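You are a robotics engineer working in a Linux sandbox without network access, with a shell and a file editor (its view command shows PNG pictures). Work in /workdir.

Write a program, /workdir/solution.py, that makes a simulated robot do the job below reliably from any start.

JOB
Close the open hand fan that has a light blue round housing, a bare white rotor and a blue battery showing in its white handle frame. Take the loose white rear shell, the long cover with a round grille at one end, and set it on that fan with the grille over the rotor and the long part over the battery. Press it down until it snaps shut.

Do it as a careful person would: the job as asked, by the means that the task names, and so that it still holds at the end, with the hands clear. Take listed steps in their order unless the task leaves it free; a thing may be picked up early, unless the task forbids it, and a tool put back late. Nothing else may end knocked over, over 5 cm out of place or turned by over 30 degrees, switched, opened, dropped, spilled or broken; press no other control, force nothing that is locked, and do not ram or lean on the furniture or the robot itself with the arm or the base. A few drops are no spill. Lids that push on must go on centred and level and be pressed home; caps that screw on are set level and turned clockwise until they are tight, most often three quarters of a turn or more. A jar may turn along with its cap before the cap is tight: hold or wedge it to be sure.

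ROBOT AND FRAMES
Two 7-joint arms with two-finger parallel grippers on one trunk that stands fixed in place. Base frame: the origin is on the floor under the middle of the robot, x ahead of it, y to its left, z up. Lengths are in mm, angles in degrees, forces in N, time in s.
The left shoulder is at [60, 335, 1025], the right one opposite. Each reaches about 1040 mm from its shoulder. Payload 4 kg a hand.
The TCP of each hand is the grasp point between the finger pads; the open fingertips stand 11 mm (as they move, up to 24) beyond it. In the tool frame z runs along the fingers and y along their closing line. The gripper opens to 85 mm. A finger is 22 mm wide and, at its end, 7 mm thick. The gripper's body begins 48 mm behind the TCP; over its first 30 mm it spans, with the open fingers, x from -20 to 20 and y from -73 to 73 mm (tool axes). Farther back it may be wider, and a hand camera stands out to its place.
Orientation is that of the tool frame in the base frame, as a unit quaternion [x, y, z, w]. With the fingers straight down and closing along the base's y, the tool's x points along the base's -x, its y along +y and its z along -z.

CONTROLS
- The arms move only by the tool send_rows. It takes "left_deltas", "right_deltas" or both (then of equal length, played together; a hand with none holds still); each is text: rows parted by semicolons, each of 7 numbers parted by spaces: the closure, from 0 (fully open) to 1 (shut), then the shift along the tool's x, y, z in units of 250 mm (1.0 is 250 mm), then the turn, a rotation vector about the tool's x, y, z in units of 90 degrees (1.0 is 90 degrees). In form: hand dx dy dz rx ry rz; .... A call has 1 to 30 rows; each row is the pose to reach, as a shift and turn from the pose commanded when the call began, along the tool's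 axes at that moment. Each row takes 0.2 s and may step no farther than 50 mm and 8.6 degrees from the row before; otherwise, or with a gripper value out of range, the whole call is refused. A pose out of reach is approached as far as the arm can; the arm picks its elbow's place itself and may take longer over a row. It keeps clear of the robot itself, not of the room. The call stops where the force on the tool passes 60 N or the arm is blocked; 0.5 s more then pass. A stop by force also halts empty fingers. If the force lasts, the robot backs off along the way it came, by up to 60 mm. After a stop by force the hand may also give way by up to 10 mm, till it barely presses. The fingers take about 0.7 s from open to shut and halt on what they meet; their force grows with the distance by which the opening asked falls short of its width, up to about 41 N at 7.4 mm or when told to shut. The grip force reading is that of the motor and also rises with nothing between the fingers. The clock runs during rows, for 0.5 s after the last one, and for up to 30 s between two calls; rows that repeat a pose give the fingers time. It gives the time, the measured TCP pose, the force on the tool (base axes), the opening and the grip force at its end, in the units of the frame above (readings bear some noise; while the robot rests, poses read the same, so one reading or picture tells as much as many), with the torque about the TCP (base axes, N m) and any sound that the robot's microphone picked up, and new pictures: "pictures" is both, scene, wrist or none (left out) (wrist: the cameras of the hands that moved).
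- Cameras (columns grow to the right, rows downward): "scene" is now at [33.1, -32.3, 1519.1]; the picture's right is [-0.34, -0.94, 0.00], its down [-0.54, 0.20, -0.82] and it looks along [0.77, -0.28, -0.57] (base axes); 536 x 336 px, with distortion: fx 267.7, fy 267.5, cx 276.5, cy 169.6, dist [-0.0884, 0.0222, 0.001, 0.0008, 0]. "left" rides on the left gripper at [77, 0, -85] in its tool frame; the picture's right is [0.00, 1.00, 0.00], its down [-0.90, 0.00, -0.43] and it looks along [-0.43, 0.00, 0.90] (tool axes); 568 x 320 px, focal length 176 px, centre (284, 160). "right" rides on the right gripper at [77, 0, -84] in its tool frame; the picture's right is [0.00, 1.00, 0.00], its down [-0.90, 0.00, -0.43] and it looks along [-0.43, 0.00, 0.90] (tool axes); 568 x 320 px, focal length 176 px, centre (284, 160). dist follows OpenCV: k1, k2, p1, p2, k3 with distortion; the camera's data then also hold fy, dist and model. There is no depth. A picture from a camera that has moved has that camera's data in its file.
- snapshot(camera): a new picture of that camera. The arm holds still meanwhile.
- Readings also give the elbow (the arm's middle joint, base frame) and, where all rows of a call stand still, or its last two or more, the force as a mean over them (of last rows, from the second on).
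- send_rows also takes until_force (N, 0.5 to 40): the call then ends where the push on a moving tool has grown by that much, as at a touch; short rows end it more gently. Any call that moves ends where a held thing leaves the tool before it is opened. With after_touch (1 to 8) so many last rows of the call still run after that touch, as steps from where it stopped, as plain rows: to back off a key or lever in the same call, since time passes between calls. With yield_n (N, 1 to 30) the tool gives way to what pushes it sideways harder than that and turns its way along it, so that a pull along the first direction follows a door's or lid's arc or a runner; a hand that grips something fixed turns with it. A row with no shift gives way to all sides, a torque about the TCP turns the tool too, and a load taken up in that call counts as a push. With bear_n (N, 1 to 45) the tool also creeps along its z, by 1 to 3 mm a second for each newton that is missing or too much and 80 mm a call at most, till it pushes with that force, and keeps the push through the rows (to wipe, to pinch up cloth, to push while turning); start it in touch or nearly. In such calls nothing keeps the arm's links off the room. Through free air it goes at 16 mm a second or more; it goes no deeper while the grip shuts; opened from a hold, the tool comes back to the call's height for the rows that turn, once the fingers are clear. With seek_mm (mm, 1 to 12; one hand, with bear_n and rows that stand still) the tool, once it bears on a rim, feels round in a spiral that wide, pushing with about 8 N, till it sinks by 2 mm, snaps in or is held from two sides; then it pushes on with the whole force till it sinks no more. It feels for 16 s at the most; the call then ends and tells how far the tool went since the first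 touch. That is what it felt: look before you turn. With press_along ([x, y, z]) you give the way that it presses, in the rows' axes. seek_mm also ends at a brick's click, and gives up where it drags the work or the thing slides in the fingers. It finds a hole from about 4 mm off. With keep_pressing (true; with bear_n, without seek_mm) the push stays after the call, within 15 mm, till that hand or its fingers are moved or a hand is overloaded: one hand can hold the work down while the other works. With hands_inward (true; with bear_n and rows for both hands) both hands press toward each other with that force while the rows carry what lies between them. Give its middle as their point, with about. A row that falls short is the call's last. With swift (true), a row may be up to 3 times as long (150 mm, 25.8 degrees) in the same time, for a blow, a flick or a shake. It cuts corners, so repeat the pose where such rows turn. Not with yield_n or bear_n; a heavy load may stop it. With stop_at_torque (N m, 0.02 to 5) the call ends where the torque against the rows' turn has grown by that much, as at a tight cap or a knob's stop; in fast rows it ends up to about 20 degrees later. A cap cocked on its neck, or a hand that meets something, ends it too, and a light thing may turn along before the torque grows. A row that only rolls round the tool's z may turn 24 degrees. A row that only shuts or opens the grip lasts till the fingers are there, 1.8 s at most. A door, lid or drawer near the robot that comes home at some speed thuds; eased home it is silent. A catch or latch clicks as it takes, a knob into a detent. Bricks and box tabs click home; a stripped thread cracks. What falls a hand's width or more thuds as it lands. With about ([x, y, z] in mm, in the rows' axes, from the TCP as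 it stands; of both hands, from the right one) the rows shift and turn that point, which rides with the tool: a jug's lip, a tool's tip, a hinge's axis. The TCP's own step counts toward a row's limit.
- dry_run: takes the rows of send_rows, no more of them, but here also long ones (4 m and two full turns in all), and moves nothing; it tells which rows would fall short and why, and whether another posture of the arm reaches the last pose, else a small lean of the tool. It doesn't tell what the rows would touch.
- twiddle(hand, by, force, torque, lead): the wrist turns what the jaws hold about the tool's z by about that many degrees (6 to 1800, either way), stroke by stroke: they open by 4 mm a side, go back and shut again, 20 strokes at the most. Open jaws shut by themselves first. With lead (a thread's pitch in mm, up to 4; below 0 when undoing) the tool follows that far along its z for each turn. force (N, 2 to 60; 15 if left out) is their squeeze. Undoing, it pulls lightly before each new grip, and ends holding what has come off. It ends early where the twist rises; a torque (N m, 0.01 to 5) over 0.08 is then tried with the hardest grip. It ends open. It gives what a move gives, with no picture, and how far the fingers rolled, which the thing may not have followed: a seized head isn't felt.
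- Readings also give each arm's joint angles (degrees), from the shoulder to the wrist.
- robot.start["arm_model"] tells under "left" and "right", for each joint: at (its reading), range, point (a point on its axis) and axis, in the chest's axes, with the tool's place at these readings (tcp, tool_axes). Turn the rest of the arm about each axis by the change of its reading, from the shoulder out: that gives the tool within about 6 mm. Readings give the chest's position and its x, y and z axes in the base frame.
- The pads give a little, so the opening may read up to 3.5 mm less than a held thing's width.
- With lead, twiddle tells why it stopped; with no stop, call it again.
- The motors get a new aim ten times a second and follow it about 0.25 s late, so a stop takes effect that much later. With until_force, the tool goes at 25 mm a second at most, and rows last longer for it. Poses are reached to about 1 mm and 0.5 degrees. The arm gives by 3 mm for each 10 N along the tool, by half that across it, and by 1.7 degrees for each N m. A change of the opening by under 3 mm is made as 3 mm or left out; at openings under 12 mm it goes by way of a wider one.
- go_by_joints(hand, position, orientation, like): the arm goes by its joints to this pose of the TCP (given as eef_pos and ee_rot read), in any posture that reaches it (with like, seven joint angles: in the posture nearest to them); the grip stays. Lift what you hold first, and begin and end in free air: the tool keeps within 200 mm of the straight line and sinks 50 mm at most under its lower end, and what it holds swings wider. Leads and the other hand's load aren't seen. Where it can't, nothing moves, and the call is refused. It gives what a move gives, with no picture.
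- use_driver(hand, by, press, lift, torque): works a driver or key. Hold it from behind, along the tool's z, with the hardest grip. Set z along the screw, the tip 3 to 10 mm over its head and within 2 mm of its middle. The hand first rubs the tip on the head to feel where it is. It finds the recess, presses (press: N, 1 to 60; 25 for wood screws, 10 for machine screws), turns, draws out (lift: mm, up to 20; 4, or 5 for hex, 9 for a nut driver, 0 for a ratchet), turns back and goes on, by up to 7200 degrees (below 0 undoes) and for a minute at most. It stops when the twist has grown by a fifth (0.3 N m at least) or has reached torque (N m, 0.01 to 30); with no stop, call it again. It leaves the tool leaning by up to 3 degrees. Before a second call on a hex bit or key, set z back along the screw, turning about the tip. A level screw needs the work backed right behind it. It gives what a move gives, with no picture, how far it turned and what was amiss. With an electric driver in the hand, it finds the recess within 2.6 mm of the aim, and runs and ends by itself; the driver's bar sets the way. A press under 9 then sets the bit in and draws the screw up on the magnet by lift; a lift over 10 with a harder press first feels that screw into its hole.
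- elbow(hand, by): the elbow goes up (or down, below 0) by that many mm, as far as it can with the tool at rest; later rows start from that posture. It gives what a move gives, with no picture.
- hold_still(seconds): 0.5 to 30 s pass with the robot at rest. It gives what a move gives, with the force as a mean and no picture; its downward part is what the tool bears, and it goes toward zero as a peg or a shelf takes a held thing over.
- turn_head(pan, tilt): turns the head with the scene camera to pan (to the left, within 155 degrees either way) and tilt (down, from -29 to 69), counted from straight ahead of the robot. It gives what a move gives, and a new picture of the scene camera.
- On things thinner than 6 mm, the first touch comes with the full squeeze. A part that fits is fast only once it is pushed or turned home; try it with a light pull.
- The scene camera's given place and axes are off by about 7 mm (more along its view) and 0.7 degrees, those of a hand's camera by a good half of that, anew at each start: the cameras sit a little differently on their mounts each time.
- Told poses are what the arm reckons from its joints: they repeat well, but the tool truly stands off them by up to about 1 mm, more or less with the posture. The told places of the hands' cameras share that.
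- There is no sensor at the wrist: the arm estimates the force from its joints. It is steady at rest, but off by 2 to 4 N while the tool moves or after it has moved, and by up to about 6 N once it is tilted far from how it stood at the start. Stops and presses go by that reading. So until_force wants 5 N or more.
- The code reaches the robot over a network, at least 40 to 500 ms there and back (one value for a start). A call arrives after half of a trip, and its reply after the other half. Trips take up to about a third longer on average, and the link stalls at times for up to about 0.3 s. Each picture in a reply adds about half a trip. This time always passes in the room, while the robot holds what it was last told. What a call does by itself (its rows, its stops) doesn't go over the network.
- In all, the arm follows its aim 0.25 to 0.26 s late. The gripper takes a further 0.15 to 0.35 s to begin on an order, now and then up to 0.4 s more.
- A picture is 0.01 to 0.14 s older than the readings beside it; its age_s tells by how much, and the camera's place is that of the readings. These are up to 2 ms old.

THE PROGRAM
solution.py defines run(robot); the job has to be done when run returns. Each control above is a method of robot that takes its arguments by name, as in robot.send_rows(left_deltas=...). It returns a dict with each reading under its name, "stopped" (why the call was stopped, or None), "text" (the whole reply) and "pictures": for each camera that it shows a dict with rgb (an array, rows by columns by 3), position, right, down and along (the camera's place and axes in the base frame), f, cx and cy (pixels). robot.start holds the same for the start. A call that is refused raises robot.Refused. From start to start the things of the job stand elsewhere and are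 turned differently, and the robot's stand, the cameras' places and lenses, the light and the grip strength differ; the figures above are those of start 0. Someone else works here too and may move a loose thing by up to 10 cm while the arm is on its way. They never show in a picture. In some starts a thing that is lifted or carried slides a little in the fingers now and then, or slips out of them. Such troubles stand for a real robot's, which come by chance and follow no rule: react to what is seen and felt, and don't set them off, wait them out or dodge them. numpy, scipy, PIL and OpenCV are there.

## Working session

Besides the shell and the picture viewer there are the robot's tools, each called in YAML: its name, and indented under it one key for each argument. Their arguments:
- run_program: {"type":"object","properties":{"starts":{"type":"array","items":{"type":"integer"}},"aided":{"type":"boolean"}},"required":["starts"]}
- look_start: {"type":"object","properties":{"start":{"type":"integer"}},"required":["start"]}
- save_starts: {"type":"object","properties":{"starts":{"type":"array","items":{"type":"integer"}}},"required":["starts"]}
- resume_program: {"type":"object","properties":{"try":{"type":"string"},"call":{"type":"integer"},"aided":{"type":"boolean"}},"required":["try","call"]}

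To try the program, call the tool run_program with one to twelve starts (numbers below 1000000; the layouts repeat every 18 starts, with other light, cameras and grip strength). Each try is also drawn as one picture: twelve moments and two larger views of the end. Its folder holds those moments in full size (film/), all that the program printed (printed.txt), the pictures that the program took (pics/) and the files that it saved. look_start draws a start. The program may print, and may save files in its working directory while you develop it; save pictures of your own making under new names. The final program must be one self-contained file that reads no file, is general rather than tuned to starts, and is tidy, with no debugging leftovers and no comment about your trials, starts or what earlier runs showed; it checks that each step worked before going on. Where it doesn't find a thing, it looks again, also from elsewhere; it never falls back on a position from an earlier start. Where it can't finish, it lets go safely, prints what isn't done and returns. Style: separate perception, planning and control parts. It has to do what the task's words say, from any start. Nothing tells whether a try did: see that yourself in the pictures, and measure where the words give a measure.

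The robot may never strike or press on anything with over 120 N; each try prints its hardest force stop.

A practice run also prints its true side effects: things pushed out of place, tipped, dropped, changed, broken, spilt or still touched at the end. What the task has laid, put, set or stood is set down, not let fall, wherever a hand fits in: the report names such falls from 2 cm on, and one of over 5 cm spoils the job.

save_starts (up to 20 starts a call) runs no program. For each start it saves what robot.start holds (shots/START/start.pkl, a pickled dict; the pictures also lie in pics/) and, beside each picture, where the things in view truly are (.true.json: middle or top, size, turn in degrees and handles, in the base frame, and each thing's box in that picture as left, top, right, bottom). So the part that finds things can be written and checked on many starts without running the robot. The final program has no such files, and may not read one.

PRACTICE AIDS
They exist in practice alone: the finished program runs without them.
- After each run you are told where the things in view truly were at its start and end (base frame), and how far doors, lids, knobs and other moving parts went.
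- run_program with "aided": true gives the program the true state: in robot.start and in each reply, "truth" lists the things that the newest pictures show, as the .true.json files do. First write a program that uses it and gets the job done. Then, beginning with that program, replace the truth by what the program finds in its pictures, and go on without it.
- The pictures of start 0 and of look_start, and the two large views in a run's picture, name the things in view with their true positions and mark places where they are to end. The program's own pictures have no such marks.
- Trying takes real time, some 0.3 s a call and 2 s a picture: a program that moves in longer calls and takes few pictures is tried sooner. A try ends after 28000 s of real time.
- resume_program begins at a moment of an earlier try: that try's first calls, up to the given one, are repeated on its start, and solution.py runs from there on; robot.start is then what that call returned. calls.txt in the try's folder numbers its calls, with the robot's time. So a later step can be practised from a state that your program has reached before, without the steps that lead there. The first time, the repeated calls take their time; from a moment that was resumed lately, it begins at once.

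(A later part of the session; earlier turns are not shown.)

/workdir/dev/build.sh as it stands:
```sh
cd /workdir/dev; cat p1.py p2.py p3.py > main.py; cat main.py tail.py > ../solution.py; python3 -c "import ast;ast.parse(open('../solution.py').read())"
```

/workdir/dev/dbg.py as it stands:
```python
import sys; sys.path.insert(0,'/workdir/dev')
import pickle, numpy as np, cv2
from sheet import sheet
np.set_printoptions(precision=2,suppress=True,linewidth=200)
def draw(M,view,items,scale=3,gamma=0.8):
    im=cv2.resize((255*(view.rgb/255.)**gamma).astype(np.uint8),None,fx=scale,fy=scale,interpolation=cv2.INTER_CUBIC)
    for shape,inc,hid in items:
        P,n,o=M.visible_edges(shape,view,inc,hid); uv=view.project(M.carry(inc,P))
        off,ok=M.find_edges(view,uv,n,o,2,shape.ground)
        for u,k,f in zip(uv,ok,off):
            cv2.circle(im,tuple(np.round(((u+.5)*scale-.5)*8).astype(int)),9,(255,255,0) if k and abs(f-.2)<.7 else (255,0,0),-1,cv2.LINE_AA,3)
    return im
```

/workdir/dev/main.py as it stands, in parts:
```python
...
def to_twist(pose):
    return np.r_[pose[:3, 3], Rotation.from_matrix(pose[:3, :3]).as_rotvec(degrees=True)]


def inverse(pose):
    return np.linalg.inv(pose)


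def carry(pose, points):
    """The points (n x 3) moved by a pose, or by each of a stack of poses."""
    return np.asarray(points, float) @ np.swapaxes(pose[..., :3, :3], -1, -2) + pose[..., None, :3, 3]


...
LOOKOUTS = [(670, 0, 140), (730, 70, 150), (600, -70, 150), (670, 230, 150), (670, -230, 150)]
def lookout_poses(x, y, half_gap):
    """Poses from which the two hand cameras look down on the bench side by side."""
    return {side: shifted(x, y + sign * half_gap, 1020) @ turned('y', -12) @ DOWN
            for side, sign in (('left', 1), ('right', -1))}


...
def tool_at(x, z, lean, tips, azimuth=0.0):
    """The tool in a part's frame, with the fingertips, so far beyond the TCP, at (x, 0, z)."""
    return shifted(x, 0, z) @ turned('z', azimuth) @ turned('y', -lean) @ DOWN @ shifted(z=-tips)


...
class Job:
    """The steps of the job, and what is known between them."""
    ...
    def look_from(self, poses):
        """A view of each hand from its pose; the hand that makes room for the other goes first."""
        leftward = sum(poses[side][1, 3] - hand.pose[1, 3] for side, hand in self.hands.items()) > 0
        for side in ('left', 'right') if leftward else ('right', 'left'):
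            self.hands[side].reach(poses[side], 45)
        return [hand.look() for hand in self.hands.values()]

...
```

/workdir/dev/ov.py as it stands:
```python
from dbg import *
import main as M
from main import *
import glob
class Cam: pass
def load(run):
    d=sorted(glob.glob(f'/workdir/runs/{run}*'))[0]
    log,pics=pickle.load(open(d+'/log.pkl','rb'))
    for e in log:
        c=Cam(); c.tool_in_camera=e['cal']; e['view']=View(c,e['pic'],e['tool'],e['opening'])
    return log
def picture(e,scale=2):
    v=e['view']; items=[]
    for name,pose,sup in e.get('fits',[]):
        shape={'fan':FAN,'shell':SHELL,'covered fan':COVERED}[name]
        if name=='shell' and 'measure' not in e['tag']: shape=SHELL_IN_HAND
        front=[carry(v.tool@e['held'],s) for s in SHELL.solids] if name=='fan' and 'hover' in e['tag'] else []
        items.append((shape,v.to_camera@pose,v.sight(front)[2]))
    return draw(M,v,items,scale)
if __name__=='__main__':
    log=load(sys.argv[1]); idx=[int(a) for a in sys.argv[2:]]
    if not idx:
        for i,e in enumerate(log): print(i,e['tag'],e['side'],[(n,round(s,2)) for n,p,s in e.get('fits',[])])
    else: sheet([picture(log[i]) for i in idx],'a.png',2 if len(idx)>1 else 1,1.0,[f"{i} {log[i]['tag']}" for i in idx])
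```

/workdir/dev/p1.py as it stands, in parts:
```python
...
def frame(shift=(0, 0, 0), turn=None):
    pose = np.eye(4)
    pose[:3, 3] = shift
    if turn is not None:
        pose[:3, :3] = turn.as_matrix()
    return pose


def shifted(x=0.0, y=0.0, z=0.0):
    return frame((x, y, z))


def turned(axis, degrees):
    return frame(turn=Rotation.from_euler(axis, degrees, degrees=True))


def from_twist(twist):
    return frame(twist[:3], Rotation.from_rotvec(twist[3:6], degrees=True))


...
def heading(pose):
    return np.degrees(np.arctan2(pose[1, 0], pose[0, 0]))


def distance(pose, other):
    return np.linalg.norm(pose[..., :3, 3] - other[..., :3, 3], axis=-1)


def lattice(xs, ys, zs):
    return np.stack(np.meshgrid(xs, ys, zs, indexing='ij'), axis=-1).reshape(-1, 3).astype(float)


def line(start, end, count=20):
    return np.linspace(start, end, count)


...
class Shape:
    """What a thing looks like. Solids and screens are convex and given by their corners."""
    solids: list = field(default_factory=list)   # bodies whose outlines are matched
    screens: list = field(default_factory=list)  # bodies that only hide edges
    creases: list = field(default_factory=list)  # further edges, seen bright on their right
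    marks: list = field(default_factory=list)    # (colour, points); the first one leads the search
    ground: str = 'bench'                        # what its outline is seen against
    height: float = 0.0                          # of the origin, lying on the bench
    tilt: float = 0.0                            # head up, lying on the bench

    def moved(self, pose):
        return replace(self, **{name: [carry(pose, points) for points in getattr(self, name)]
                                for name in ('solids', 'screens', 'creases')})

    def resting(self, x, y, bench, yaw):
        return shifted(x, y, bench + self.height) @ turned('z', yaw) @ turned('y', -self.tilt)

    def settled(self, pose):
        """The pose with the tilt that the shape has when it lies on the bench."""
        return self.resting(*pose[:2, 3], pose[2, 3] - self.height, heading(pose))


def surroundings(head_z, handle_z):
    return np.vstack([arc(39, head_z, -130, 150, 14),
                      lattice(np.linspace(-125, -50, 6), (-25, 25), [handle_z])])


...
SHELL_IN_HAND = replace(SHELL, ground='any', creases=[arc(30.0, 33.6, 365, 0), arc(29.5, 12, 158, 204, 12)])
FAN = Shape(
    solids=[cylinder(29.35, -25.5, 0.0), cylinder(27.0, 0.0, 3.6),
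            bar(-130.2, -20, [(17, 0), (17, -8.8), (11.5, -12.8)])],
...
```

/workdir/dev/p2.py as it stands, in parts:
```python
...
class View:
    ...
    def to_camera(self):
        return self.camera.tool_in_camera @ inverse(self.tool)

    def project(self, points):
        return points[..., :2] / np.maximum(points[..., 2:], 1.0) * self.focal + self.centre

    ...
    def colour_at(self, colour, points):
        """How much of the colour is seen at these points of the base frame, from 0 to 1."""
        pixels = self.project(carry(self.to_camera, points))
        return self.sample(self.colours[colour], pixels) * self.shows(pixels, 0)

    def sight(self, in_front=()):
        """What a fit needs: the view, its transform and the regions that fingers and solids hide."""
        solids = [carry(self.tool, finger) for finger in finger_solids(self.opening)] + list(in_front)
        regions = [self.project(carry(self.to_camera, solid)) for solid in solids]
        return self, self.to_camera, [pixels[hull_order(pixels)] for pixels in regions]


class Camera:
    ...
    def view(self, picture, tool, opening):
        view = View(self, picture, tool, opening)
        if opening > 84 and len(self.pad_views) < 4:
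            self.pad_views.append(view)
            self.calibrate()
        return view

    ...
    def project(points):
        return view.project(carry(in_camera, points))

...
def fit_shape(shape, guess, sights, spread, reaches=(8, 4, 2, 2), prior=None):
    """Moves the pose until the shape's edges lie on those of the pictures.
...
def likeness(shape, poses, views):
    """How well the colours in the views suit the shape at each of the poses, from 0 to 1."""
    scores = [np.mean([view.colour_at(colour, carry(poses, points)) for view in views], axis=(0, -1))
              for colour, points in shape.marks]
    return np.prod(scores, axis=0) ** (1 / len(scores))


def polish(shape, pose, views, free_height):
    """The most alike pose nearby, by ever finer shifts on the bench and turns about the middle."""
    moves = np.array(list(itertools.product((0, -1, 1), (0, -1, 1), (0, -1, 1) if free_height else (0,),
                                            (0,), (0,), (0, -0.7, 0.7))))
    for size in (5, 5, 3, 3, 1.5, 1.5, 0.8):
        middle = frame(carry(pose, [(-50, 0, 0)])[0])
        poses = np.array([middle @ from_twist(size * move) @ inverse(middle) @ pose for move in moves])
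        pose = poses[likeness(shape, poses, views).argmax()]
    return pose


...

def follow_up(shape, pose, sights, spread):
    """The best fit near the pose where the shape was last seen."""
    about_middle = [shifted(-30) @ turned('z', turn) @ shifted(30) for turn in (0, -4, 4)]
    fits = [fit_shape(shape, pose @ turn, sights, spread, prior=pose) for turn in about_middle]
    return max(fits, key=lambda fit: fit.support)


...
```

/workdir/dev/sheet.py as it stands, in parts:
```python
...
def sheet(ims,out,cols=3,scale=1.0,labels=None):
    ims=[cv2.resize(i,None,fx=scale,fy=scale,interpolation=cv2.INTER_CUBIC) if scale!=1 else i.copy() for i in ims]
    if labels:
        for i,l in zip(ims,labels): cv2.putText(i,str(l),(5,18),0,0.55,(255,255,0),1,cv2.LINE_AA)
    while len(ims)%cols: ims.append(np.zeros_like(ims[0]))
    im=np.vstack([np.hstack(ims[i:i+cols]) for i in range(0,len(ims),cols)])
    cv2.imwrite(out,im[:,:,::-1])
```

run_program:
  starts: [37,38,39,40,41]
  aided: true

```text
start 37: the program ran to its end; ended at 326 s after 169 calls; force stops 0; side effects: none; picture: runs/030_start37/film.png
truly, at the start (base frame, mm): handle frame middle [786.0, -72.0, 781.0], turned -88.0 degrees; rear shell middle [733.0, 120.0, 779.0], turned -90.0 degrees; box lid middle [775.0, -364.0, 881.0], turned to 100.0 degrees (shut 0.0, open 170.0); packed fan box middle [775.0, -208.0, 799.0], turned -90.0 degrees; battery cell middle [751.0, -73.0, 777.0], turned -88.0 degrees; empty fan box middle [775.0, -318.0, 799.0], turned -90.0 degrees; driver lever middle [831.0, 303.0, 802.0], turned to -0.0 degrees (shut 0.0, open 7.0); electric screwdriver middle [822.0, 300.0, 778.0], turned -71.0 degrees; fan rotor middle [836.0, -70.0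, 796.0], turned to 0.0 degrees (shut 0.0, open 360.0); open hand fan middle [838.0, -70.0, 776.0], turned -88.0 degrees
truly, at the end (base frame, mm): handle frame middle [786.0, -72.0, 781.0], turned -88.0 degrees; box lid middle [775.0, -364.0, 881.0], turned to 100.0 degrees (shut 0.0, open 170.0); rear shell middle [787.0, -48.0, 792.0], turned -105.0 degrees; battery cell middle [751.0, -73.0, 777.0], turned -88.0 degrees; empty fan box middle [775.0, -318.0, 799.0], turned -90.0 degrees; fan rotor middle [836.0, -70.0, 796.0], turned to -1.2 degrees (shut 0.0, open 360.0); packed fan box middle [775.0, -208.0, 799.0], turned -90.0 degrees; wiping cloth middle [741.0, -513.0, 763.0], its own corners [[663.0, -439.0, 767.0], [669.0, -586.0, 763.0], [816.0, -584.0, 764.0], [810.0, -436.0, 763.0]], 100% lying open; open hand fan middle [838.0, -70.0, 776.0], turned -88.0 degrees; ink pad middle [900.0, -520.0, 768.0], turned -90.0 degrees; rubber stamp middle [935.0, -188.0, 798.0], turned -90.0 degrees; charger switch middle [969.0, -112.0, 787.0], turned to -0.0 degrees (shut 0.0, open 20.0); top second small parts cabinet drawer middle [1075.0, -332.0, 1008.0], slid to 0.0 (shut 0.0, open 125.0); top third small parts cabinet drawer middle [1075.0, -429.0, 1008.0], slid to 0.0 (shut 0.0, open 125.0); cell charger middle [995.0, -90.0, 780.0], turned -90.0 degrees; second second small parts cabinet drawer middle [1075.0, -332.0, 935.0], slid to 0.0 (shut 0.0, open 125.0)
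truly, parts that move: box lid turns from 0 (shut) to 170 (open) degrees: 100 at the start, 100 to 100 on the way, 100 at the end; driver lever turns from 0 (shut) to 7 (open) degrees: -0 at the start, -0 to -0 on the way, -0 at the end; fan rotor turns from 0 (shut) to 360 (open) degrees: 0 at the start, -1.2 to 12.4 on the way, -1.2 at the end; charger switch turns from 0 (shut) to 20 (open) degrees: -0 at the start, -0 to -0 on the way, -0 at the end; top left small parts cabinet drawer slides from 0 (shut) to 125 (open) mm: 0 at the start, 0 to 0 on the way, 0 at the end; second left small parts cabinet drawer slides from 0 (shut) to 125 (open) mm: 0 at the start, 0 to 0 on the way, 0 at the end; third left small parts cabinet drawer slides from 0 (shut) to 125 (open) mm: 0 at the start, 0 to 0 on the way, 0 at the end; fan button slides from 0 (shut) to 1 (open) mm: -0 at the start, -0 to -0 on the way, -0 at the end
/workdir/runs/030_start37
DROP 3
Setback: the shell is not in the hand.
Setback: the shell was not found.
Setback: the fan was not found.
Setback: the shell was not found.
Setback: the shell was not found.
Setback: the fan was not found.
Setback: the shell was not found.
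Setback: the shell was not found.
Not done: the fan is not closed.

start 38: the program ran to its end; ended at 116 s after 76 calls; force stops 0; side effects: none; picture: runs/030_start38/film.png
truly, at the start (base frame, mm): handle frame middle [786.0, -72.0, 781.0], turned -88.0 degrees; battery cell middle [751.0, -73.0, 777.0], turned -88.0 degrees; packed fan box middle [810.0, -255.0, 799.0], turned -90.0 degrees; fan rotor middle [836.0, -70.0, 796.0], turned to 0.0 degrees (shut 0.0, open 360.0); box lid middle [810.0, -411.0, 881.0], turned to 100.0 degrees (shut 0.0, open 170.0); open hand fan middle [838.0, -70.0, 776.0], turned -88.0 degrees; empty fan box middle [810.0, -365.0, 799.0], turned -90.0 degrees; rear shell middle [733.0, 120.0, 779.0], turned -90.0 degrees
truly, at the end (base frame, mm): handle frame middle [790.0, -72.0, 781.0], turned -88.0 degrees; rear shell middle [790.0, -72.0, 793.0], turned -88.0 degrees; fan rotor middle [840.0, -70.0, 796.0], turned to 0.0 degrees (shut 0.0, open 360.0); battery cell middle [755.0, -73.0, 777.0], turned -88.0 degrees; open hand fan middle [842.0, -70.0, 776.0], turned -88.0 degrees; packed fan box middle [810.0, -255.0, 799.0], turned -90.0 degrees; charger switch middle [969.0, -112.0, 787.0], turned to -0.0 degrees (shut 0.0, open 20.0); cell charger middle [995.0, -90.0, 780.0], turned -90.0 degrees; rubber stamp middle [970.0, -235.0, 798.0], turned -90.0 degrees; cell charger cord middle [1066.0, -50.0, 769.0]; second left small parts cabinet drawer middle [1075.0, -235.0, 935.0], slid to 0.0 (shut 0.0, open 125.0); empty fan box middle [810.0, -365.0, 799.0], turned -90.0 degrees; top left small parts cabinet drawer middle [1075.0, -235.0, 1008.0], slid to 0.0 (shut 0.0, open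 125.0); third left small parts cabinet drawer middle [1075.0, -235.0, 862.0], slid to 0.0 (shut 0.0, open 125.0); cell charger plug middle [1112.0, -10.0, 830.0], turned -90.0 degrees; box lid middle [810.0, -411.0, 881.0], turned to 100.0 degrees (shut 0.0, open 170.0)
truly, parts that move: fan rotor turns from 0 (shut) to 360 (open) degrees: 0 at the start, -0.1 to 0 on the way, 0 at the end; box lid turns from 0 (shut) to 170 (open) degrees: 100 at the start, 100 to 100 on the way, 100 at the end; charger switch turns from 0 (shut) to 20 (open) degrees: -0 at the start, -0 to -0 on the way, -0 at the end; top left small parts cabinet drawer slides from 0 (shut) to 125 (open) mm: 0 at the start, 0 to 0 on the way, 0 at the end; second left small parts cabinet drawer slides from 0 (shut) to 125 (open) mm: 0 at the start, 0 to 0 on the way, 0 at the end; third left small parts cabinet drawer slides from 0 (shut) to 125 (open) mm: 0 at the start, 0 to 0 on the way, 0 at the end; top second small parts cabinet drawer slides from 0 (shut) to 125 (open) mm: 0 at the start, 0 to 0 on the way, 0 at the end; driver lever turns from 0 (shut) to 7 (open) degrees: -0 at the start, -0 to -0 on the way, -0 at the end
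/workdir/runs/030_start38
DROP 1
Setback: the shell is not in the hand.
The shell has snapped shut on the fan.

start 39: the program ran to its end; ended at 306 s after 169 calls; force stops 0; side effects: shell tipped; picture: runs/030_start39/film.png
truly, at the start (base frame, mm): handle frame middle [786.0, -22.0, 781.0], turned -88.0 degrees; packed fan box middle [746.0, -205.0, 799.0], turned -90.0 degrees; box lid middle [746.0, -361.0, 881.0], turned to 100.0 degrees (shut 0.0, open 170.0); empty fan box middle [746.0, -315.0, 799.0], turned -90.0 degrees; battery cell middle [751.0, -23.0, 777.0], turned -88.0 degrees; rear shell middle [733.0, 170.0, 779.0], turned -90.0 degrees; fan rotor middle [836.0, -20.0, 796.0], turned to 0.0 degrees (shut 0.0, open 360.0); driver lever middle [831.0, 353.0, 802.0], turned to -0.0 degrees (shut 0.0, open 7.0); open hand fan middle [838.0, -20.0, 776.0], turned -88.0 degrees; electric screwdriver middle [822.0, 350.0, 778.0], turned -71.0 degrees; wiping cloth middle [741.0, -463.0, 763.0], its own corners [[663.0, -389.0, 767.0], [669.0, -536.0, 763.0], [816.0, -534.0, 764.0], [810.0, -386.0, 763.0]], 100% lying open
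truly, at the end (base frame, mm): handle frame middle [786.0, -22.0, 781.0], turned -88.0 degrees; box lid middle [746.0, -361.0, 881.0], turned to 100.0 degrees (shut 0.0, open 170.0); empty fan box middle [746.0, -315.0, 799.0], turned -90.0 degrees; battery cell middle [751.0, -23.0, 777.0], turned -88.0 degrees; packed fan box middle [746.0, -205.0, 799.0], turned -90.0 degrees; wiping cloth middle [741.0, -463.0, 763.0], its own corners [[663.0, -389.0, 767.0], [669.0, -536.0, 763.0], [816.0, -534.0, 764.0], [810.0, -386.0, 763.0]], 100% lying open; fan rotor middle [836.0, -20.0, 796.0], turned to 19.3 degrees (shut 0.0, open 360.0); open hand fan middle [838.0, -20.0, 776.0], turned -88.0 degrees; rear shell middle [755.0, 116.0, 785.0], turned 64.0 degrees; ink pad middle [900.0, -470.0, 768.0], turned -90.0 degrees; rubber stamp middle [906.0, -185.0, 798.0], turned -90.0 degrees; charger switch middle [969.0, -62.0, 787.0], turned to -0.0 degrees (shut 0.0, open 20.0); top third small parts cabinet drawer middle [1075.0, -379.0, 1008.0], slid to 0.0 (shut 0.0, open 125.0); cell charger middle [995.0, -40.0, 780.0], turned -90.0 degrees; second third small parts cabinet drawer middle [1075.0, -379.0, 935.0], slid to 0.0 (shut 0.0, open 125.0); top right small parts cabinet drawer middle [1075.0, -476.0, 1008.0], slid to 0.0 (shut 0.0, open 125.0)
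truly, parts that move: box lid turns from 0 (shut) to 170 (open) degrees: 100 at the start, 100 to 100 on the way, 100 at the end; fan rotor turns from 0 (shut) to 360 (open) degrees: 0 at the start, 0 to 19.3 on the way, 19.3 at the end; driver lever turns from 0 (shut) to 7 (open) degrees: -0 at the start, -0 to -0 on the way, -0 at the end; charger switch turns from 0 (shut) to 20 (open) degrees: -0 at the start, -0 to -0 on the way, -0 at the end; top left small parts cabinet drawer slides from 0 (shut) to 125 (open) mm: 0 at the start, 0 to 0 on the way, 0 at the end; second left small parts cabinet drawer slides from 0 (shut) to 125 (open) mm: 0 at the start, 0 to 0 on the way, 0 at the end; top second small parts cabinet drawer slides from 0 (shut) to 125 (open) mm: 0 at the start, 0 to 0 on the way, 0 at the end; third left small parts cabinet drawer slides from 0 (shut) to 125 (open) mm: 0 at the start, 0 to 0 on the way, 0 at the end
/workdir/runs/030_start39
DROP 2
Setback: the shell is not in the hand.
Setback: the shell was not found.
Setback: the shell was not found.
Setback: the shell was not found.
Setback: the shell was not found.
Setback: the shell was not found.
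Setback: the shell was not found.
Setback: the shell was not found.
Not done: the fan is not closed.

start 40: the program ran to its end; ended at 188 s after 99 calls; force stops 0; side effects: none; picture: runs/030_start40/film.png
truly, at the start (base frame, mm): handle frame middle [786.0, -72.0, 781.0], turned -88.0 degrees; box lid middle [796.0, -411.0, 881.0], turned to 100.0 degrees (shut 0.0, open 170.0); packed fan box middle [796.0, -255.0, 799.0], turned -90.0 degrees; rear shell middle [733.0, 120.0, 779.0], turned -90.0 degrees; battery cell middle [751.0, -73.0, 777.0], turned -88.0 degrees; empty fan box middle [796.0, -365.0, 799.0], turned -90.0 degrees; driver lever middle [831.0, 303.0, 802.0], turned to -0.0 degrees (shut 0.0, open 7.0)
truly, at the end (base frame, mm): handle frame middle [788.0, -69.0, 781.0], turned -92.0 degrees; rear shell middle [788.0, -69.0, 793.0], turned -92.0 degrees; fan rotor middle [838.0, -71.0, 796.0], turned to -1.0 degrees (shut 0.0, open 360.0); battery cell middle [753.0, -67.0, 777.0], turned -92.0 degrees; open hand fan middle [840.0, -71.0, 776.0], turned -92.0 degrees; packed fan box middle [796.0, -255.0, 799.0], turned -90.0 degrees; charger switch middle [969.0, -112.0, 787.0], turned to -0.0 degrees (shut 0.0, open 20.0); cell charger middle [995.0, -90.0, 780.0], turned -90.0 degrees; rubber stamp middle [956.0, -235.0, 798.0], turned -90.0 degrees; empty fan box middle [796.0, -365.0, 799.0], turned -90.0 degrees; cell charger cord middle [1066.0, -50.0, 769.0]; second left small parts cabinet drawer middle [1075.0, -235.0, 935.0], slid to 0.0 (shut 0.0, open 125.0); top left small parts cabinet drawer middle [1075.0, -235.0, 1008.0], slid to 0.0 (shut 0.0, open 125.0); cell charger plug middle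 [1112.0, -10.0, 830.0], turned -90.0 degrees; third left small parts cabinet drawer middle [1075.0, -235.0, 862.0], slid to 0.0 (shut 0.0, open 125.0); box lid middle [796.0, -411.0, 881.0], turned to 100.0 degrees (shut 0.0, open 170.0)
truly, parts that move: box lid turns from 0 (shut) to 170 (open) degrees: 100 at the start, 100 to 100 on the way, 100 at the end; driver lever turns from 0 (shut) to 7 (open) degrees: -0 at the start, -0 to -0 on the way, -0 at the end; fan rotor turns from 0 (shut) to 360 (open) degrees: 0 at the start, -1.6 to 0 on the way, -1 at the end; charger switch turns from 0 (shut) to 20 (open) degrees: -0 at the start, -0 to -0 on the way, -0 at the end; top left small parts cabinet drawer slides from 0 (shut) to 125 (open) mm: 0 at the start, 0 to 0 on the way, 0 at the end; second left small parts cabinet drawer slides from 0 (shut) to 125 (open) mm: 0 at the start, 0 to 0 on the way, 0 at the end; third left small parts cabinet drawer slides from 0 (shut) to 125 (open) mm: 0 at the start, 0 to 0 on the way, 0 at the end; top second small parts cabinet drawer slides from 0 (shut) to 125 (open) mm: 0 at the start, 0 to 0 on the way, 0 at the end
/workdir/runs/030_start40
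DROP 5
Setback: the shell is not in the hand.
The shell has snapped shut on the fan.

start 41: the program ran to its end; ended at 285 s after 159 calls; force stops 0; side effects: none; picture: runs/030_start41/film.png
truly, at the start (base frame, mm): handle frame middle [786.0, -72.0, 781.0], turned -88.0 degrees; rear shell middle [733.0, 120.0, 779.0], turned -90.0 degrees; box lid middle [775.0, -365.0, 881.0], turned to 100.0 degrees (shut 0.0, open 170.0); packed fan box middle [775.0, -209.0, 799.0], turned -90.0 degrees; empty fan box middle [775.0, -319.0, 799.0], turned -90.0 degrees; battery cell middle [751.0, -73.0, 777.0], turned -88.0 degrees; driver lever middle [831.0, 303.0, 802.0], turned to -0.0 degrees (shut 0.0, open 7.0); electric screwdriver middle [822.0, 300.0, 778.0], turned -71.0 degrees; fan rotor middle [836.0, -70.0, 796.0], turned to 0.0 degrees (shut 0.0, open 360.0); open hand fan middle [838.0, -70.0, 776.0], turned -88.0 degrees; wiping cloth middle [741.0, -513.0, 763.0], its own corners [[663.0, -439.0, 767.0], [669.0, -586.0, 763.0], [816.0, -584.0, 764.0], [810.0, -436.0, 763.0]], 100% lying open
truly, at the end (base frame, mm): handle frame middle [786.0, -72.0, 781.0], turned -88.0 degrees; box lid middle [775.0, -365.0, 881.0], turned to 100.0 degrees (shut 0.0, open 170.0); rear shell middle [785.0, -57.0, 795.0], turned -93.0 degrees; battery cell middle [751.0, -73.0, 777.0], turned -88.0 degrees; empty fan box middle [775.0, -319.0, 799.0], turned -90.0 degrees; fan rotor middle [836.0, -70.0, 796.0], turned to -12.2 degrees (shut 0.0, open 360.0); packed fan box middle [775.0, -209.0, 799.0], turned -90.0 degrees; wiping cloth middle [741.0, -513.0, 763.0], its own corners [[663.0, -439.0, 767.0], [669.0, -586.0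, 763.0], [816.0, -584.0, 764.0], [810.0, -436.0, 763.0]], 100% lying open; open hand fan middle [838.0, -70.0, 776.0], turned -88.0 degrees; ink pad middle [900.0, -520.0, 768.0], turned -90.0 degrees; rubber stamp middle [935.0, -189.0, 798.0], turned -90.0 degrees; charger switch middle [969.0, -112.0, 787.0], turned to -0.0 degrees (shut 0.0, open 20.0); top second small parts cabinet drawer middle [1075.0, -332.0, 1008.0], slid to 0.0 (shut 0.0, open 125.0); top third small parts cabinet drawer middle [1075.0, -429.0, 1008.0], slid to 0.0 (shut 0.0, open 125.0); cell charger middle [995.0, -90.0, 780.0], turned -90.0 degrees; second second small parts cabinet drawer middle [1075.0, -332.0, 935.0], slid to 0.0 (shut 0.0, open 125.0)
truly, parts that move: box lid turns from 0 (shut) to 170 (open) degrees: 100 at the start, 100 to 100 on the way, 100 at the end; driver lever turns from 0 (shut) to 7 (open) degrees: -0 at the start, -0 to -0 on the way, -0 at the end; fan rotor turns from 0 (shut) to 360 (open) degrees: 0 at the start, -12.2 to 0 on the way, -12.2 at the end; top left small parts cabinet drawer slides from 0 (shut) to 125 (open) mm: 0 at the start, 0 to 0 on the way, 0 at the end; second left small parts cabinet drawer slides from 0 (shut) to 125 (open) mm: 0 at the start, 0 to 0 on the way, 0 at the end; third left small parts cabinet drawer slides from 0 (shut) to 125 (open) mm: 0 at the start, 0 to 0 on the way, 0 at the end; charger switch turns from 0 (shut) to 20 (open) degrees: -0 at the start, -0 to -0 on the way, -0 at the end; fan button slides from 0 (shut) to 1 (open) mm: -0 at the start, -0 to -0 on the way, -0 at the end
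/workdir/runs/030_start41
DROP 4
Setback: the shell is not in the hand.
Setback: the fan was not found.
Setback: the shell is not where it was expected.
Setback: the fan was not found.
Setback: the fan was not found.
Setback: the shell is not where it was expected.
Setback: the fan was not found.
Setback: the fan was not found.
Not done: the fan is not closed.
```

```bash
cd /workdir/dev; for s in 37 39 41 40 38; do grep -A5 DROP ../runs/030_start$s/trace.txt | tail -1 | sed 's/.*frame/frame/'; done; cat > t10.py <<'EOF'
from ov import *
ims=[]
for run in ('030_start37','030_start39','030_start41'):
    log=load(run); ks=[i for i,e in enumerate(log) if 'survey' in e['tag']][2:4]; print(run,ks)
    for k in ks:
        v=log[k]['view']; c=v.project(carry(v.to_camera,[(790,-20 if '39' not in run else 60,780)]))[0].astype(int)
        im=np.pad(v.rgb.astype(np.uint8),((100,100),(100,100),(0,0)))[c[1]+20:c[1]+180,c[0]+10:c[0]+190]
        ims.append(cv2.resize(im,None,fx=3,fy=3,interpolation=cv2.INTER_CUBIC))
sheet([ims[i] for i in (0,2,4,1,3,5)],'a.png',3,1,['37L','39L','41L','37R','39R','41R'])
EOF
python3 t10.py
```

```text
frame[786, -72, 781]2/7 shell[787, -48, 792]-15/29
frame[786, -22, 781]2/7 shell[755, 116, 785]154/94
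frame[786, -72, 781]2/7 shell[785, -57, 795]-3/29
frame[786, -68, 781]-2/8 shell[786, -67, 793]-3/8
frame[786, -72, 781]2/7 shell[767, 14, 779]-2/6
030_start37 [8, 9]
030_start39 [8, 9]
030_start41 [8, 9]
```

View /workdir/dev/a.png

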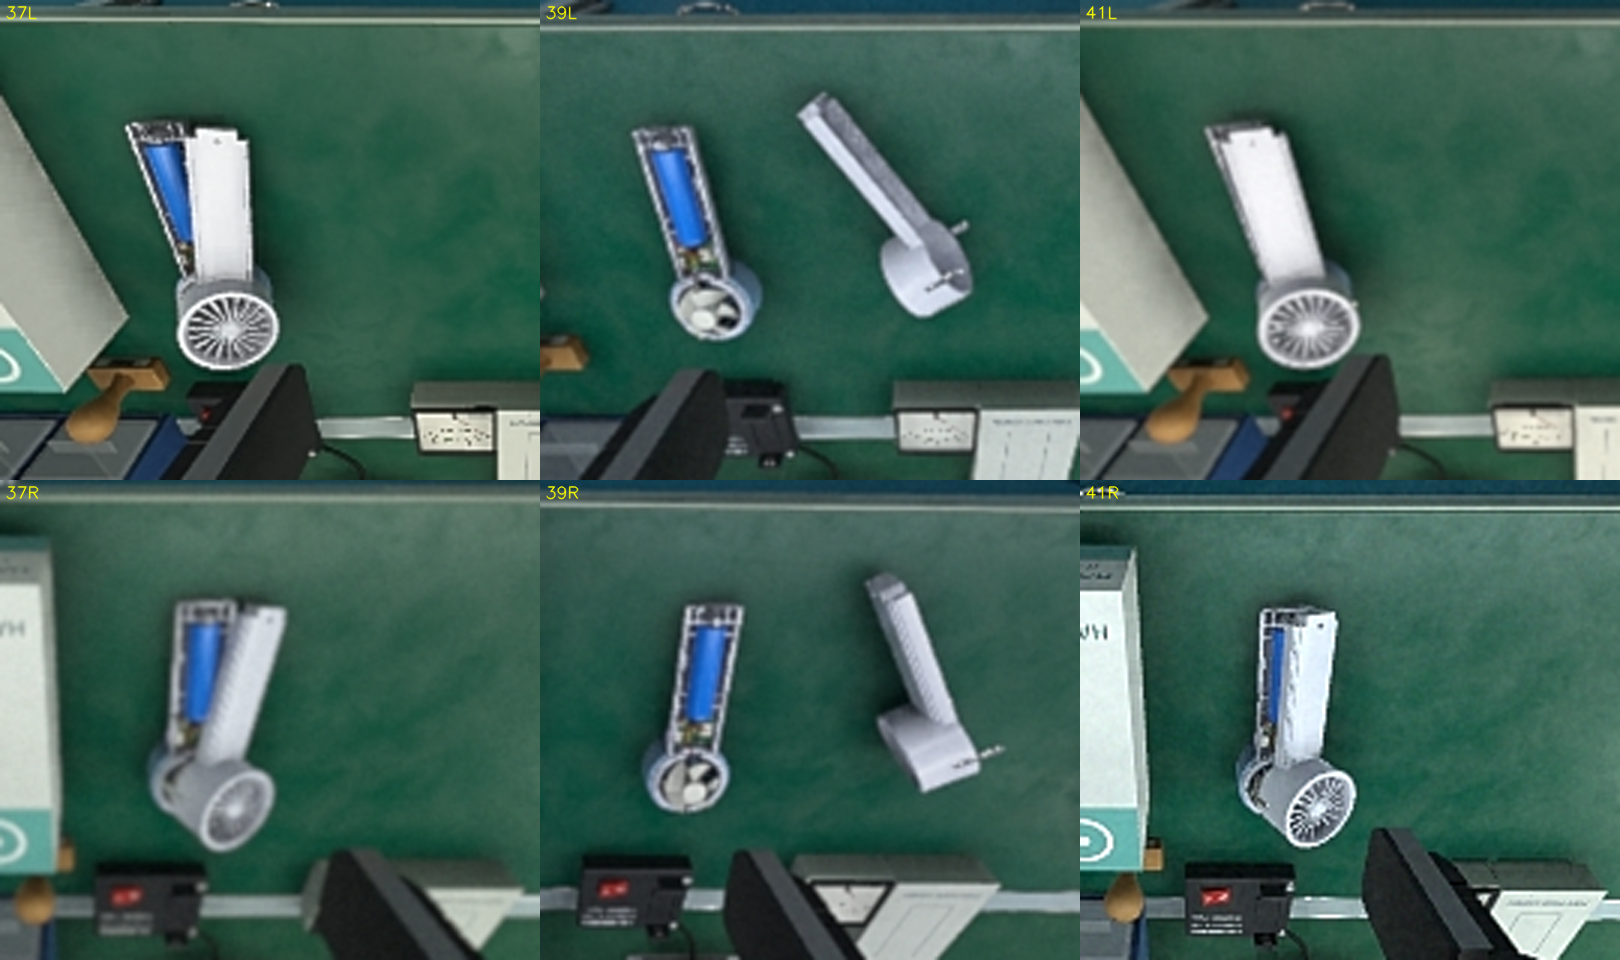

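```bash
cd /workdir/dev; python3 - <<'EOF'
p=open('p1.py').read()
i=p.index("    height: float = 0.0 "); j=p.index("def surroundings")
p=p[:i]+'''    height: float = 0.0                          # of the origin over the bench, at rest
    tilt: float = 0.0                            # head up, at rest
    rolls: tuple = (0,)                          # about its length, at rest
    play: float = 0.0                            # by how much tilt and roll may differ from these

    def moved(self, pose):
        return replace(self, **{name: [carry(pose, points) for points in getattr(self, name)]
                                for name in ('solids', 'screens', 'creases')})

    def resting(self, x, y, bench, yaw):
        return shifted(x, y, bench + self.height) @ turned('z', yaw) @ turned('y', -self.tilt)

    def settled(self, pose):
        """The pose with the tilt that the shape has at rest, where that is known."""
        return pose if self.play else self.resting(*pose[:2, 3], pose[2, 3] - self.height, heading(pose))


'''+p[j:]
p=p.replace("FAN = Shape(\n","""LEANING_SHELL = replace(SHELL_IN_HAND, height=30, rolls=(0, -25, 25), play=6)
TOPPLED_SHELL = replace(
    SHELL, height=29.5, tilt=5.5, rolls=(-92, 92), play=4,
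    marks=[('pale', lattice((-22, 0, 22), (0,), (6, 17, 28))),
           ('pale', line((-122, 0, 6), (-40, 0, 6), 8)),
           ('bare', np.vstack([lattice((-122, -100, -80), (0,), (-20, 32)), lattice((39,), (0,), (5, 28)),
                               lattice((-24, 24), (0,), (-20, 54))]))])
FAN = Shape(
""")
open('p1.py','w').write(p)
p=open('p2.py').read()
i=p.index('def polish'); j=p.index('def follow_up')
p=p[:i]+'''def polish(shape, pose, views):
    """The most alike pose nearby, by ever finer shifts and turns about the middle."""
    scales = (1, 1, 1, shape.play / 6, shape.play / 12, 0.7)
    moves = np.array(list(itertools.product(*[(0, -scale, scale) if scale else (0,) for scale in scales])))
    for size in (5, 5, 3, 3, 1.5, 1.5, 0.8):
        poses = pose @ shifted(-50) @ np.array([from_twist(size * move) for move in moves]) @ shifted(50)
        pose = poses[likeness(shape, poses, views).argmax()]
    return pose


def search(shape, views, levels):
    """Poses at which the shape seems to lie on one of these levels, the most alike first."""
    colour, points = shape.marks[0]
    anchor = points.mean(axis=0)
    height = carry(shape.resting(0, 0, 0, 0), [anchor])[0, 2] if shape.rolls[0] == 0 else shape.height
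    places = lattice(np.arange(400, 1100, 8), np.arange(-700, 700, 8), np.asarray(levels) + height)
    places = places[np.mean([view.colour_at(colour, places) for view in views], axis=0) > 0.6]
    turns = np.array([shape.resting(0, 0, -shape.height, yaw) @ turned('x', roll) @ frame(-anchor)
                      for yaw in range(0, 360, 10) for roll in shape.rolls])
    poses = np.tile(turns, (len(places), 1, 1))
    poses[:, :3, 3] += np.repeat(places, len(turns), axis=0)
    scores = likeness(shape, poses, views)
    found = []
    while len(found) < 4 and np.any(scores > 0.5):
        best = poses[scores.argmax()]
        scores[distance(poses, best) < 60] = 0
        found.append(polish(shape, best, views))
    return sorted(found, key=lambda pose: -likeness(shape, pose, views))


def find(shape, views, levels):
    """The poses of the things in the views that match the shape in both colour and outline."""
    sights = [view.sight() for view in views]
    spread = (5, 5, 5, 1 + shape.play, 1 + shape.play, 4)
    fits = [fit_shape(shape, pose, sights, spread, (3, 2, 2)) for pose in search(shape, views, levels)]
    return [fit.pose for fit in fits if fit.support > 0.5 and likeness(shape, fit.pose, views) > 0.78]


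'''+p[j:]
open('p2.py','w').write(p)
EOF
sh build.sh; cat > t7.py <<'EOF'
from ov import *
np.set_printoptions(precision=0, suppress=True, linewidth=200)
import time
def P(p): return np.r_[carry(p,[(-49.6,0,10.9)])[0], Rotation.from_matrix(p[:3, :3]).as_euler('ZYX', degrees=True)]
for run,ks in (('026_start7',(11,)),('030_start37',(8,10)),('030_start41',(8,10)),('030_start39',(8,10)),('030_start38',(8,))):
  log=load(run)
  for k in ks:
    views=[log[k]['view'],log[k+1]['view']]
    sights=[v.sight() for v in views]
    for nm,S in (('S',SHELL),('L',LEANING_SHELL),('T',TOPPLED_SHELL)):
      t=time.time(); R=[]
      for pose in search(S,views,[760]):
        f=fit_shape(S,pose,sights,(5,5,5,1+S.play,1+S.play,4),(3,2,2)); R.append((f.support,likeness(S,f.pose,views),f.pose))
      R.sort(key=lambda r:-r[0]*r[1])
      print(run[4:],k,nm,P(R[0][2]),' '.join(f'{a:.2f}/{b:.2f}' for a,b,_ in R[:2]),round(time.time()-t,1))
EOF
python3 t7.py
```

```text
start7 11 S [790. -27. 781.   4.  -7.  -0.] 0.47/0.79 0.23/0.74 1.5
start7 11 L [788. -31. 798.   6.  -5.  -2.] 0.82/0.84 0.46/0.74 4.4
start7 11 T [ 783.  -38.  791. -177.    6.   79.] 0.19/0.85 0.17/0.85 1.6
start37 8 S [791. -51. 791.  -7.  -9.  -1.] 0.49/0.76 0.24/0.75 1.1
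start37 8 L [789. -48. 792.  -9. -12. -24.] 0.93/0.83 0.30/0.71 3.7
start37 8 T [ 990.  246.  788. -102.  -10.   92.] 0.26/0.82 0.21/0.78 1.4
start37 10 S [792. -49. 787.  -5.  -7.  -1.] 0.42/0.80 0.37/0.75 0.7
start37 10 L [789. -48. 792.  -9. -12. -26.] 0.77/0.84 0.19/0.78 2.2
start37 10 T [993. 313. 787.  88.   1. -90.] 0.29/0.91 0.27/0.82 1.1
start41 8 S [789. -60. 794.   2.  -7.  -1.] 0.42/0.75 0.23/0.73 1.1
start41 8 L [787. -56. 797.   1.  -8. -27.] 0.93/0.88 0.22/0.72 2.9
start41 8 T [793. -65. 783.   8.  -8.  90.] 0.28/0.82 0.25/0.81 1.4
start41 10 S [786. -58. 797.   4.  -7.   0.] 0.40/0.79 0.32/0.73 0.7
start41 10 L [785. -56. 797.   1.  -8. -27.] 0.91/0.89 0.48/0.67 1.9
start41 10 T [1003.  272.  784.  -92.   -1.  -59.] 0.55/0.83 0.31/0.82 1.0
start39 8 S [758. 119. 776.  35.  -5.  -0.] 0.40/0.76 0.31/0.71 1.1
start39 8 L [ 956.  449.  796. -123.   -7.  -24.] 0.55/0.74 0.46/0.82 3.0
start39 8 T [755. 116. 790.  37.  -8.  99.] 0.61/0.98 0.27/0.83 1.4
start39 10 S [753. 117. 778.  36.  -6.  -1.] 0.39/0.82 0.30/0.71 0.7
start39 10 L [ 948.  200.  795. -101.  -12.   31.] 0.32/0.75 0.26/0.78 2.0
start39 10 T [758. 117. 786.  36.  -5.  94.] 0.68/0.95 0.49/0.88 1.1
start38 8 S [769.  15. 780.  -2.  -7.   1.] 0.73/0.93 0.31/0.76 1.2
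start38 8 L [ 945.  148.  794. -101.   -5.   24.] 0.31/0.73 0.23/0.72 3.3
start38 8 T [772.  15. 774.   3. -22.  96.] 0.31/0.94 0.37/0.80 1.5
```

```bash
cd /workdir/dev; cat > t11.py <<'EOF'
from ov import *
log=load('030_start39'); views=[log[8]['view'],log[9]['view']]; sights=[v.sight() for v in views]
S=TOPPLED_SHELL; pose=search(S,views,[760])[0]
ims=[]
for reaches in ((3,2,2),(8,4,2,2)):
    f=fit_shape(S,pose,sights,(5,5,5,5,5,4),reaches); print(f.support,carry(f.pose,[(-49.6,0,10.9),(0,0,0)]),Rotation.from_matrix(f.pose[:3,:3]).as_euler('ZYX',degrees=True))
    for v in views:
        c=v.project(carry(v.to_camera@f.pose,[(-50,0,10)]))[0].astype(int)
        ims.append(draw(M,v,[(S,v.to_camera@f.pose,[])],5)[max(5*(c[1]-50),0):5*(c[1]+50),5*(c[0]-40):5*(c[0]+40)])
sheet(ims,'a.png',4,1,list('abcd'))
EOF
python3 t11.py
```

```text
0.6129032258064516 [[755.47 116.37 790.35]
 [788.11 154.38 798.66]] [36.94 -7.66 99.09]
0.7580645161290323 [[757.95 115.99 786.41]
 [791.17 153.9  792.55]] [36.31 -6.33 93.53]
```

View /workdir/dev/a.png

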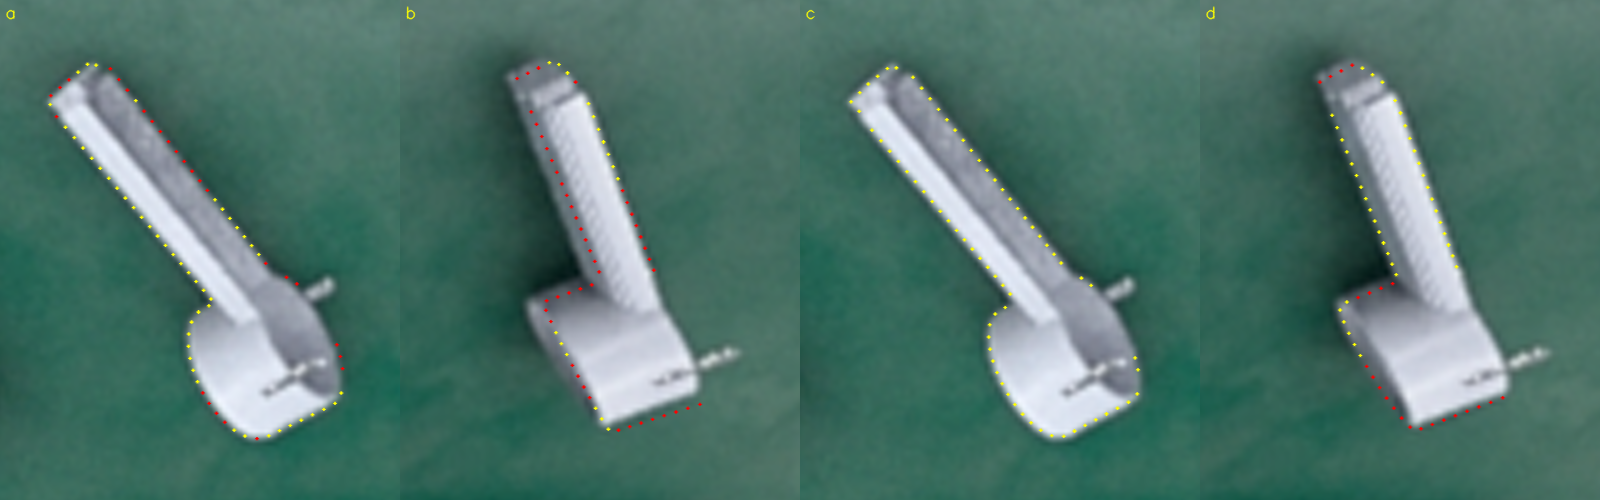

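```bash
cd /workdir; python3 - <<'EOF'
import pickle,glob
s=pickle.load(open(sorted(glob.glob('shots/*/start.pkl'))[0],'rb'))
for side in ('left','right'):
    m=s['arm_model'][side]
    print(side,{k:(v if k!='joints' else None) for k,v in m.items()} if isinstance(m,dict) else None)
    for j in (m['joints'] if isinstance(m,dict) and 'joints' in m else []): print('  ',j)
EOF
grep -rl dry_run runs/*/solution.py | head -3; grep -h -i -m3 -E "fall short|would" runs/*/printed.txt | cut -c1-400 | head -5
```

```text
left {'at': [-2.54, 12.0, -29.11, 88.85, 5.87, 80.83, 153.03], 'range': [[-175.0, 175.0], [-126.0, 126.0], [-175.0, 175.0], [2.0, 145.0], [-175.0, 175.0], [-117.0, 117.0], [-175.0, 175.0]], 'point': [[60.0, 330.0, -128.4], [59.8, 335.4, 0.0], [103.2, 343.7, 205.8], [144.1, 339.9, 412.2], [324.6, 240.9, 379.1], [417.7, 193.3, 361.9], [417.2, 193.3, 194.5]], 'axis': [[0.0, 0.0, -1.0], [-0.0443, 0.999, 0.0], [0.2077, 0.0092, 0.9781], [0.4366, 0.8939, -0.1012], [0.8793, -0.4478, -0.162], [0.4538, 0.8911, -0.0003], [-0.0025, 0.001, -1.0]], 'slides': [False, False, False, False, False, False, False], 'tcp': [416.8, 193.4, 52.4], 'tool_axes': [[-1.0, 0.0002, 0.0025], [0.0002, 1.0, 0.001], [-0.0025, 0.001, -1.0]]}
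right {'at': [-30.24, 33.23, -69.87, 85.39, 31.23, 83.07, 139.73], 'range': [[-175.0, 175.0], [-126.0, 126.0], [-175.0, 175.0], [2.0, 145.0], [-175.0, 175.0], [-117.0, 117.0], [-175.0, 175.0]], 'point': [[60.0, -330.0, -128.4], [57.3, -334.6, 0.0], [153.7, -398.2, 176.0], [250.1, -451.9, 355.2], [404.7, -313.7, 333.3], [484.8, -245.6, 320.5], [484.7, -245.5, 153.1]], 'axis': [[0.0, 0.0, 1.0], [0.5036, 0.8639, 0.0], [-0.4734, 0.276, -0.8365], [-0.5051, 0.6929, 0.5145], [-0.7573, -0.6418, 0.1208], [-0.6465, 0.7629, -0.0002], [-0.0001, 0.0003, 1.0]], 'slides': [False, False, False, False, False, False, False], 'tcp': [484.7, -245.5, 11.0], 'tool_axes': [[-1.0, -0.0002, -0.0001], [-0.0002, 1.0, -0.0003], [0.0001, -0.0003, -1.0]]}
```

```bash
cd /workdir/dev; cat > x3.py <<'EOF'

def run(robot):
    import time
    job = Job(robot)
    job.look_from(lookout_poses(*LOOKOUTS[0]))
    out = open('dry.txt', 'w')
    def rows(h, poses): return '; '.join(' '.join(f'{v:.6f}' for v in (0, *t[:3] / 250, *t[3:] / 90)) for t in [to_twist(inverse(h.pose) @ p) for p in poses])
    for side, h in job.hands.items():
        print(side, h.reply[f'{side}_joint angles'], file=out)
        for yaw in (-120, -90, -60, -30, 0, 30, 60, 90, 120):
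            P = SHELL.resting(783, 120, 760, yaw) @ tool_at(0, 8, 30, 19.3, 0)
            t = time.time()
            r = robot.dry_run(**{f'{side}_deltas': rows(h, [shifted(z=60) @ P, P])})
            print(side, yaw, list(r.keys()), r.get('stopped'), r.get('t'), round(time.time() - t, 2), r['text'], file=out)
EOF
cat main.py x3.py > ../solution.py
```

```text
(no output)
```

run_program:
  starts: [4]
  aided: true

```text
start 4: the program ran to its end; ended at 5 s after 22 calls; force stops 0; side effects: none; picture: runs/031_start4/film.png
truly, at the start (base frame, mm): handle frame middle [786.0, -72.0, 781.0], turned -88.0 degrees; rear shell middle [733.0, 120.0, 779.0], turned -90.0 degrees; driver lever middle [831.0, 303.0, 802.0], turned to -0.0 degrees (shut 0.0, open 7.0); electric screwdriver middle [822.0, 300.0, 778.0], turned -71.0 degrees
truly, at the end (base frame, mm): handle frame middle [786.0, -72.0, 781.0], turned -88.0 degrees; rear shell middle [733.0, 120.0, 779.0], turned -90.0 degrees; battery cell middle [751.0, -73.0, 777.0], turned -88.0 degrees; packed fan box middle [796.0, -255.0, 799.0], turned -90.0 degrees; fan rotor middle [836.0, -70.0, 796.0], turned to 0.0 degrees (shut 0.0, open 360.0); open hand fan middle [838.0, -70.0, 776.0], turned -88.0 degrees; driver lever middle [831.0, 303.0, 802.0], turned to -0.0 degrees (shut 0.0, open 7.0); electric screwdriver middle [822.0, 300.0, 778.0], turned -71.0 degrees; box lid middle [796.0, -411.0, 881.0], turned to 100.0 degrees (shut 0.0, open 170.0); empty fan box middle [796.0, -365.0, 799.0], turned -90.0 degrees; charger switch middle [969.0, -112.0, 787.0], turned to -0.0 degrees (shut 0.0, open 20.0); rubber stamp middle [956.0, -235.0, 798.0], turned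 -90.0 degrees; cell charger middle [995.0, -90.0, 780.0], turned -90.0 degrees; second left small parts cabinet drawer middle [1075.0, -235.0, 935.0], slid to 0.0 (shut 0.0, open 125.0); air speed tester middle [1054.0, 142.0, 778.0], turned -90.0 degrees; third left small parts cabinet drawer middle [1075.0, -235.0, 862.0], slid to 0.0 (shut 0.0, open 125.0)
truly, parts that move: driver lever turns from 0 (shut) to 7 (open) degrees: -0 at the start, -0 to -0 on the way, -0 at the end; fan rotor turns from 0 (shut) to 360 (open) degrees: 0 at the start, 0 to 0 on the way, 0 at the end; box lid turns from 0 (shut) to 170 (open) degrees: 100 at the start, 100 to 100 on the way, 100 at the end; top left small parts cabinet drawer slides from 0 (shut) to 125 (open) mm: 0 at the start, 0 to 0 on the way, 0 at the end; second left small parts cabinet drawer slides from 0 (shut) to 125 (open) mm: 0 at the start, 0 to 0 on the way, 0 at the end; third left small parts cabinet drawer slides from 0 (shut) to 125 (open) mm: 0 at the start, 0 to 0 on the way, 0 at the end; top second small parts cabinet drawer slides from 0 (shut) to 125 (open) mm: 0 at the start, 0 to 0 on the way, 0 at the end; charger switch turns from 0 (shut) to 20 (open) degrees: -0 at the start, -0 to -0 on the way, -0 at the end
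```

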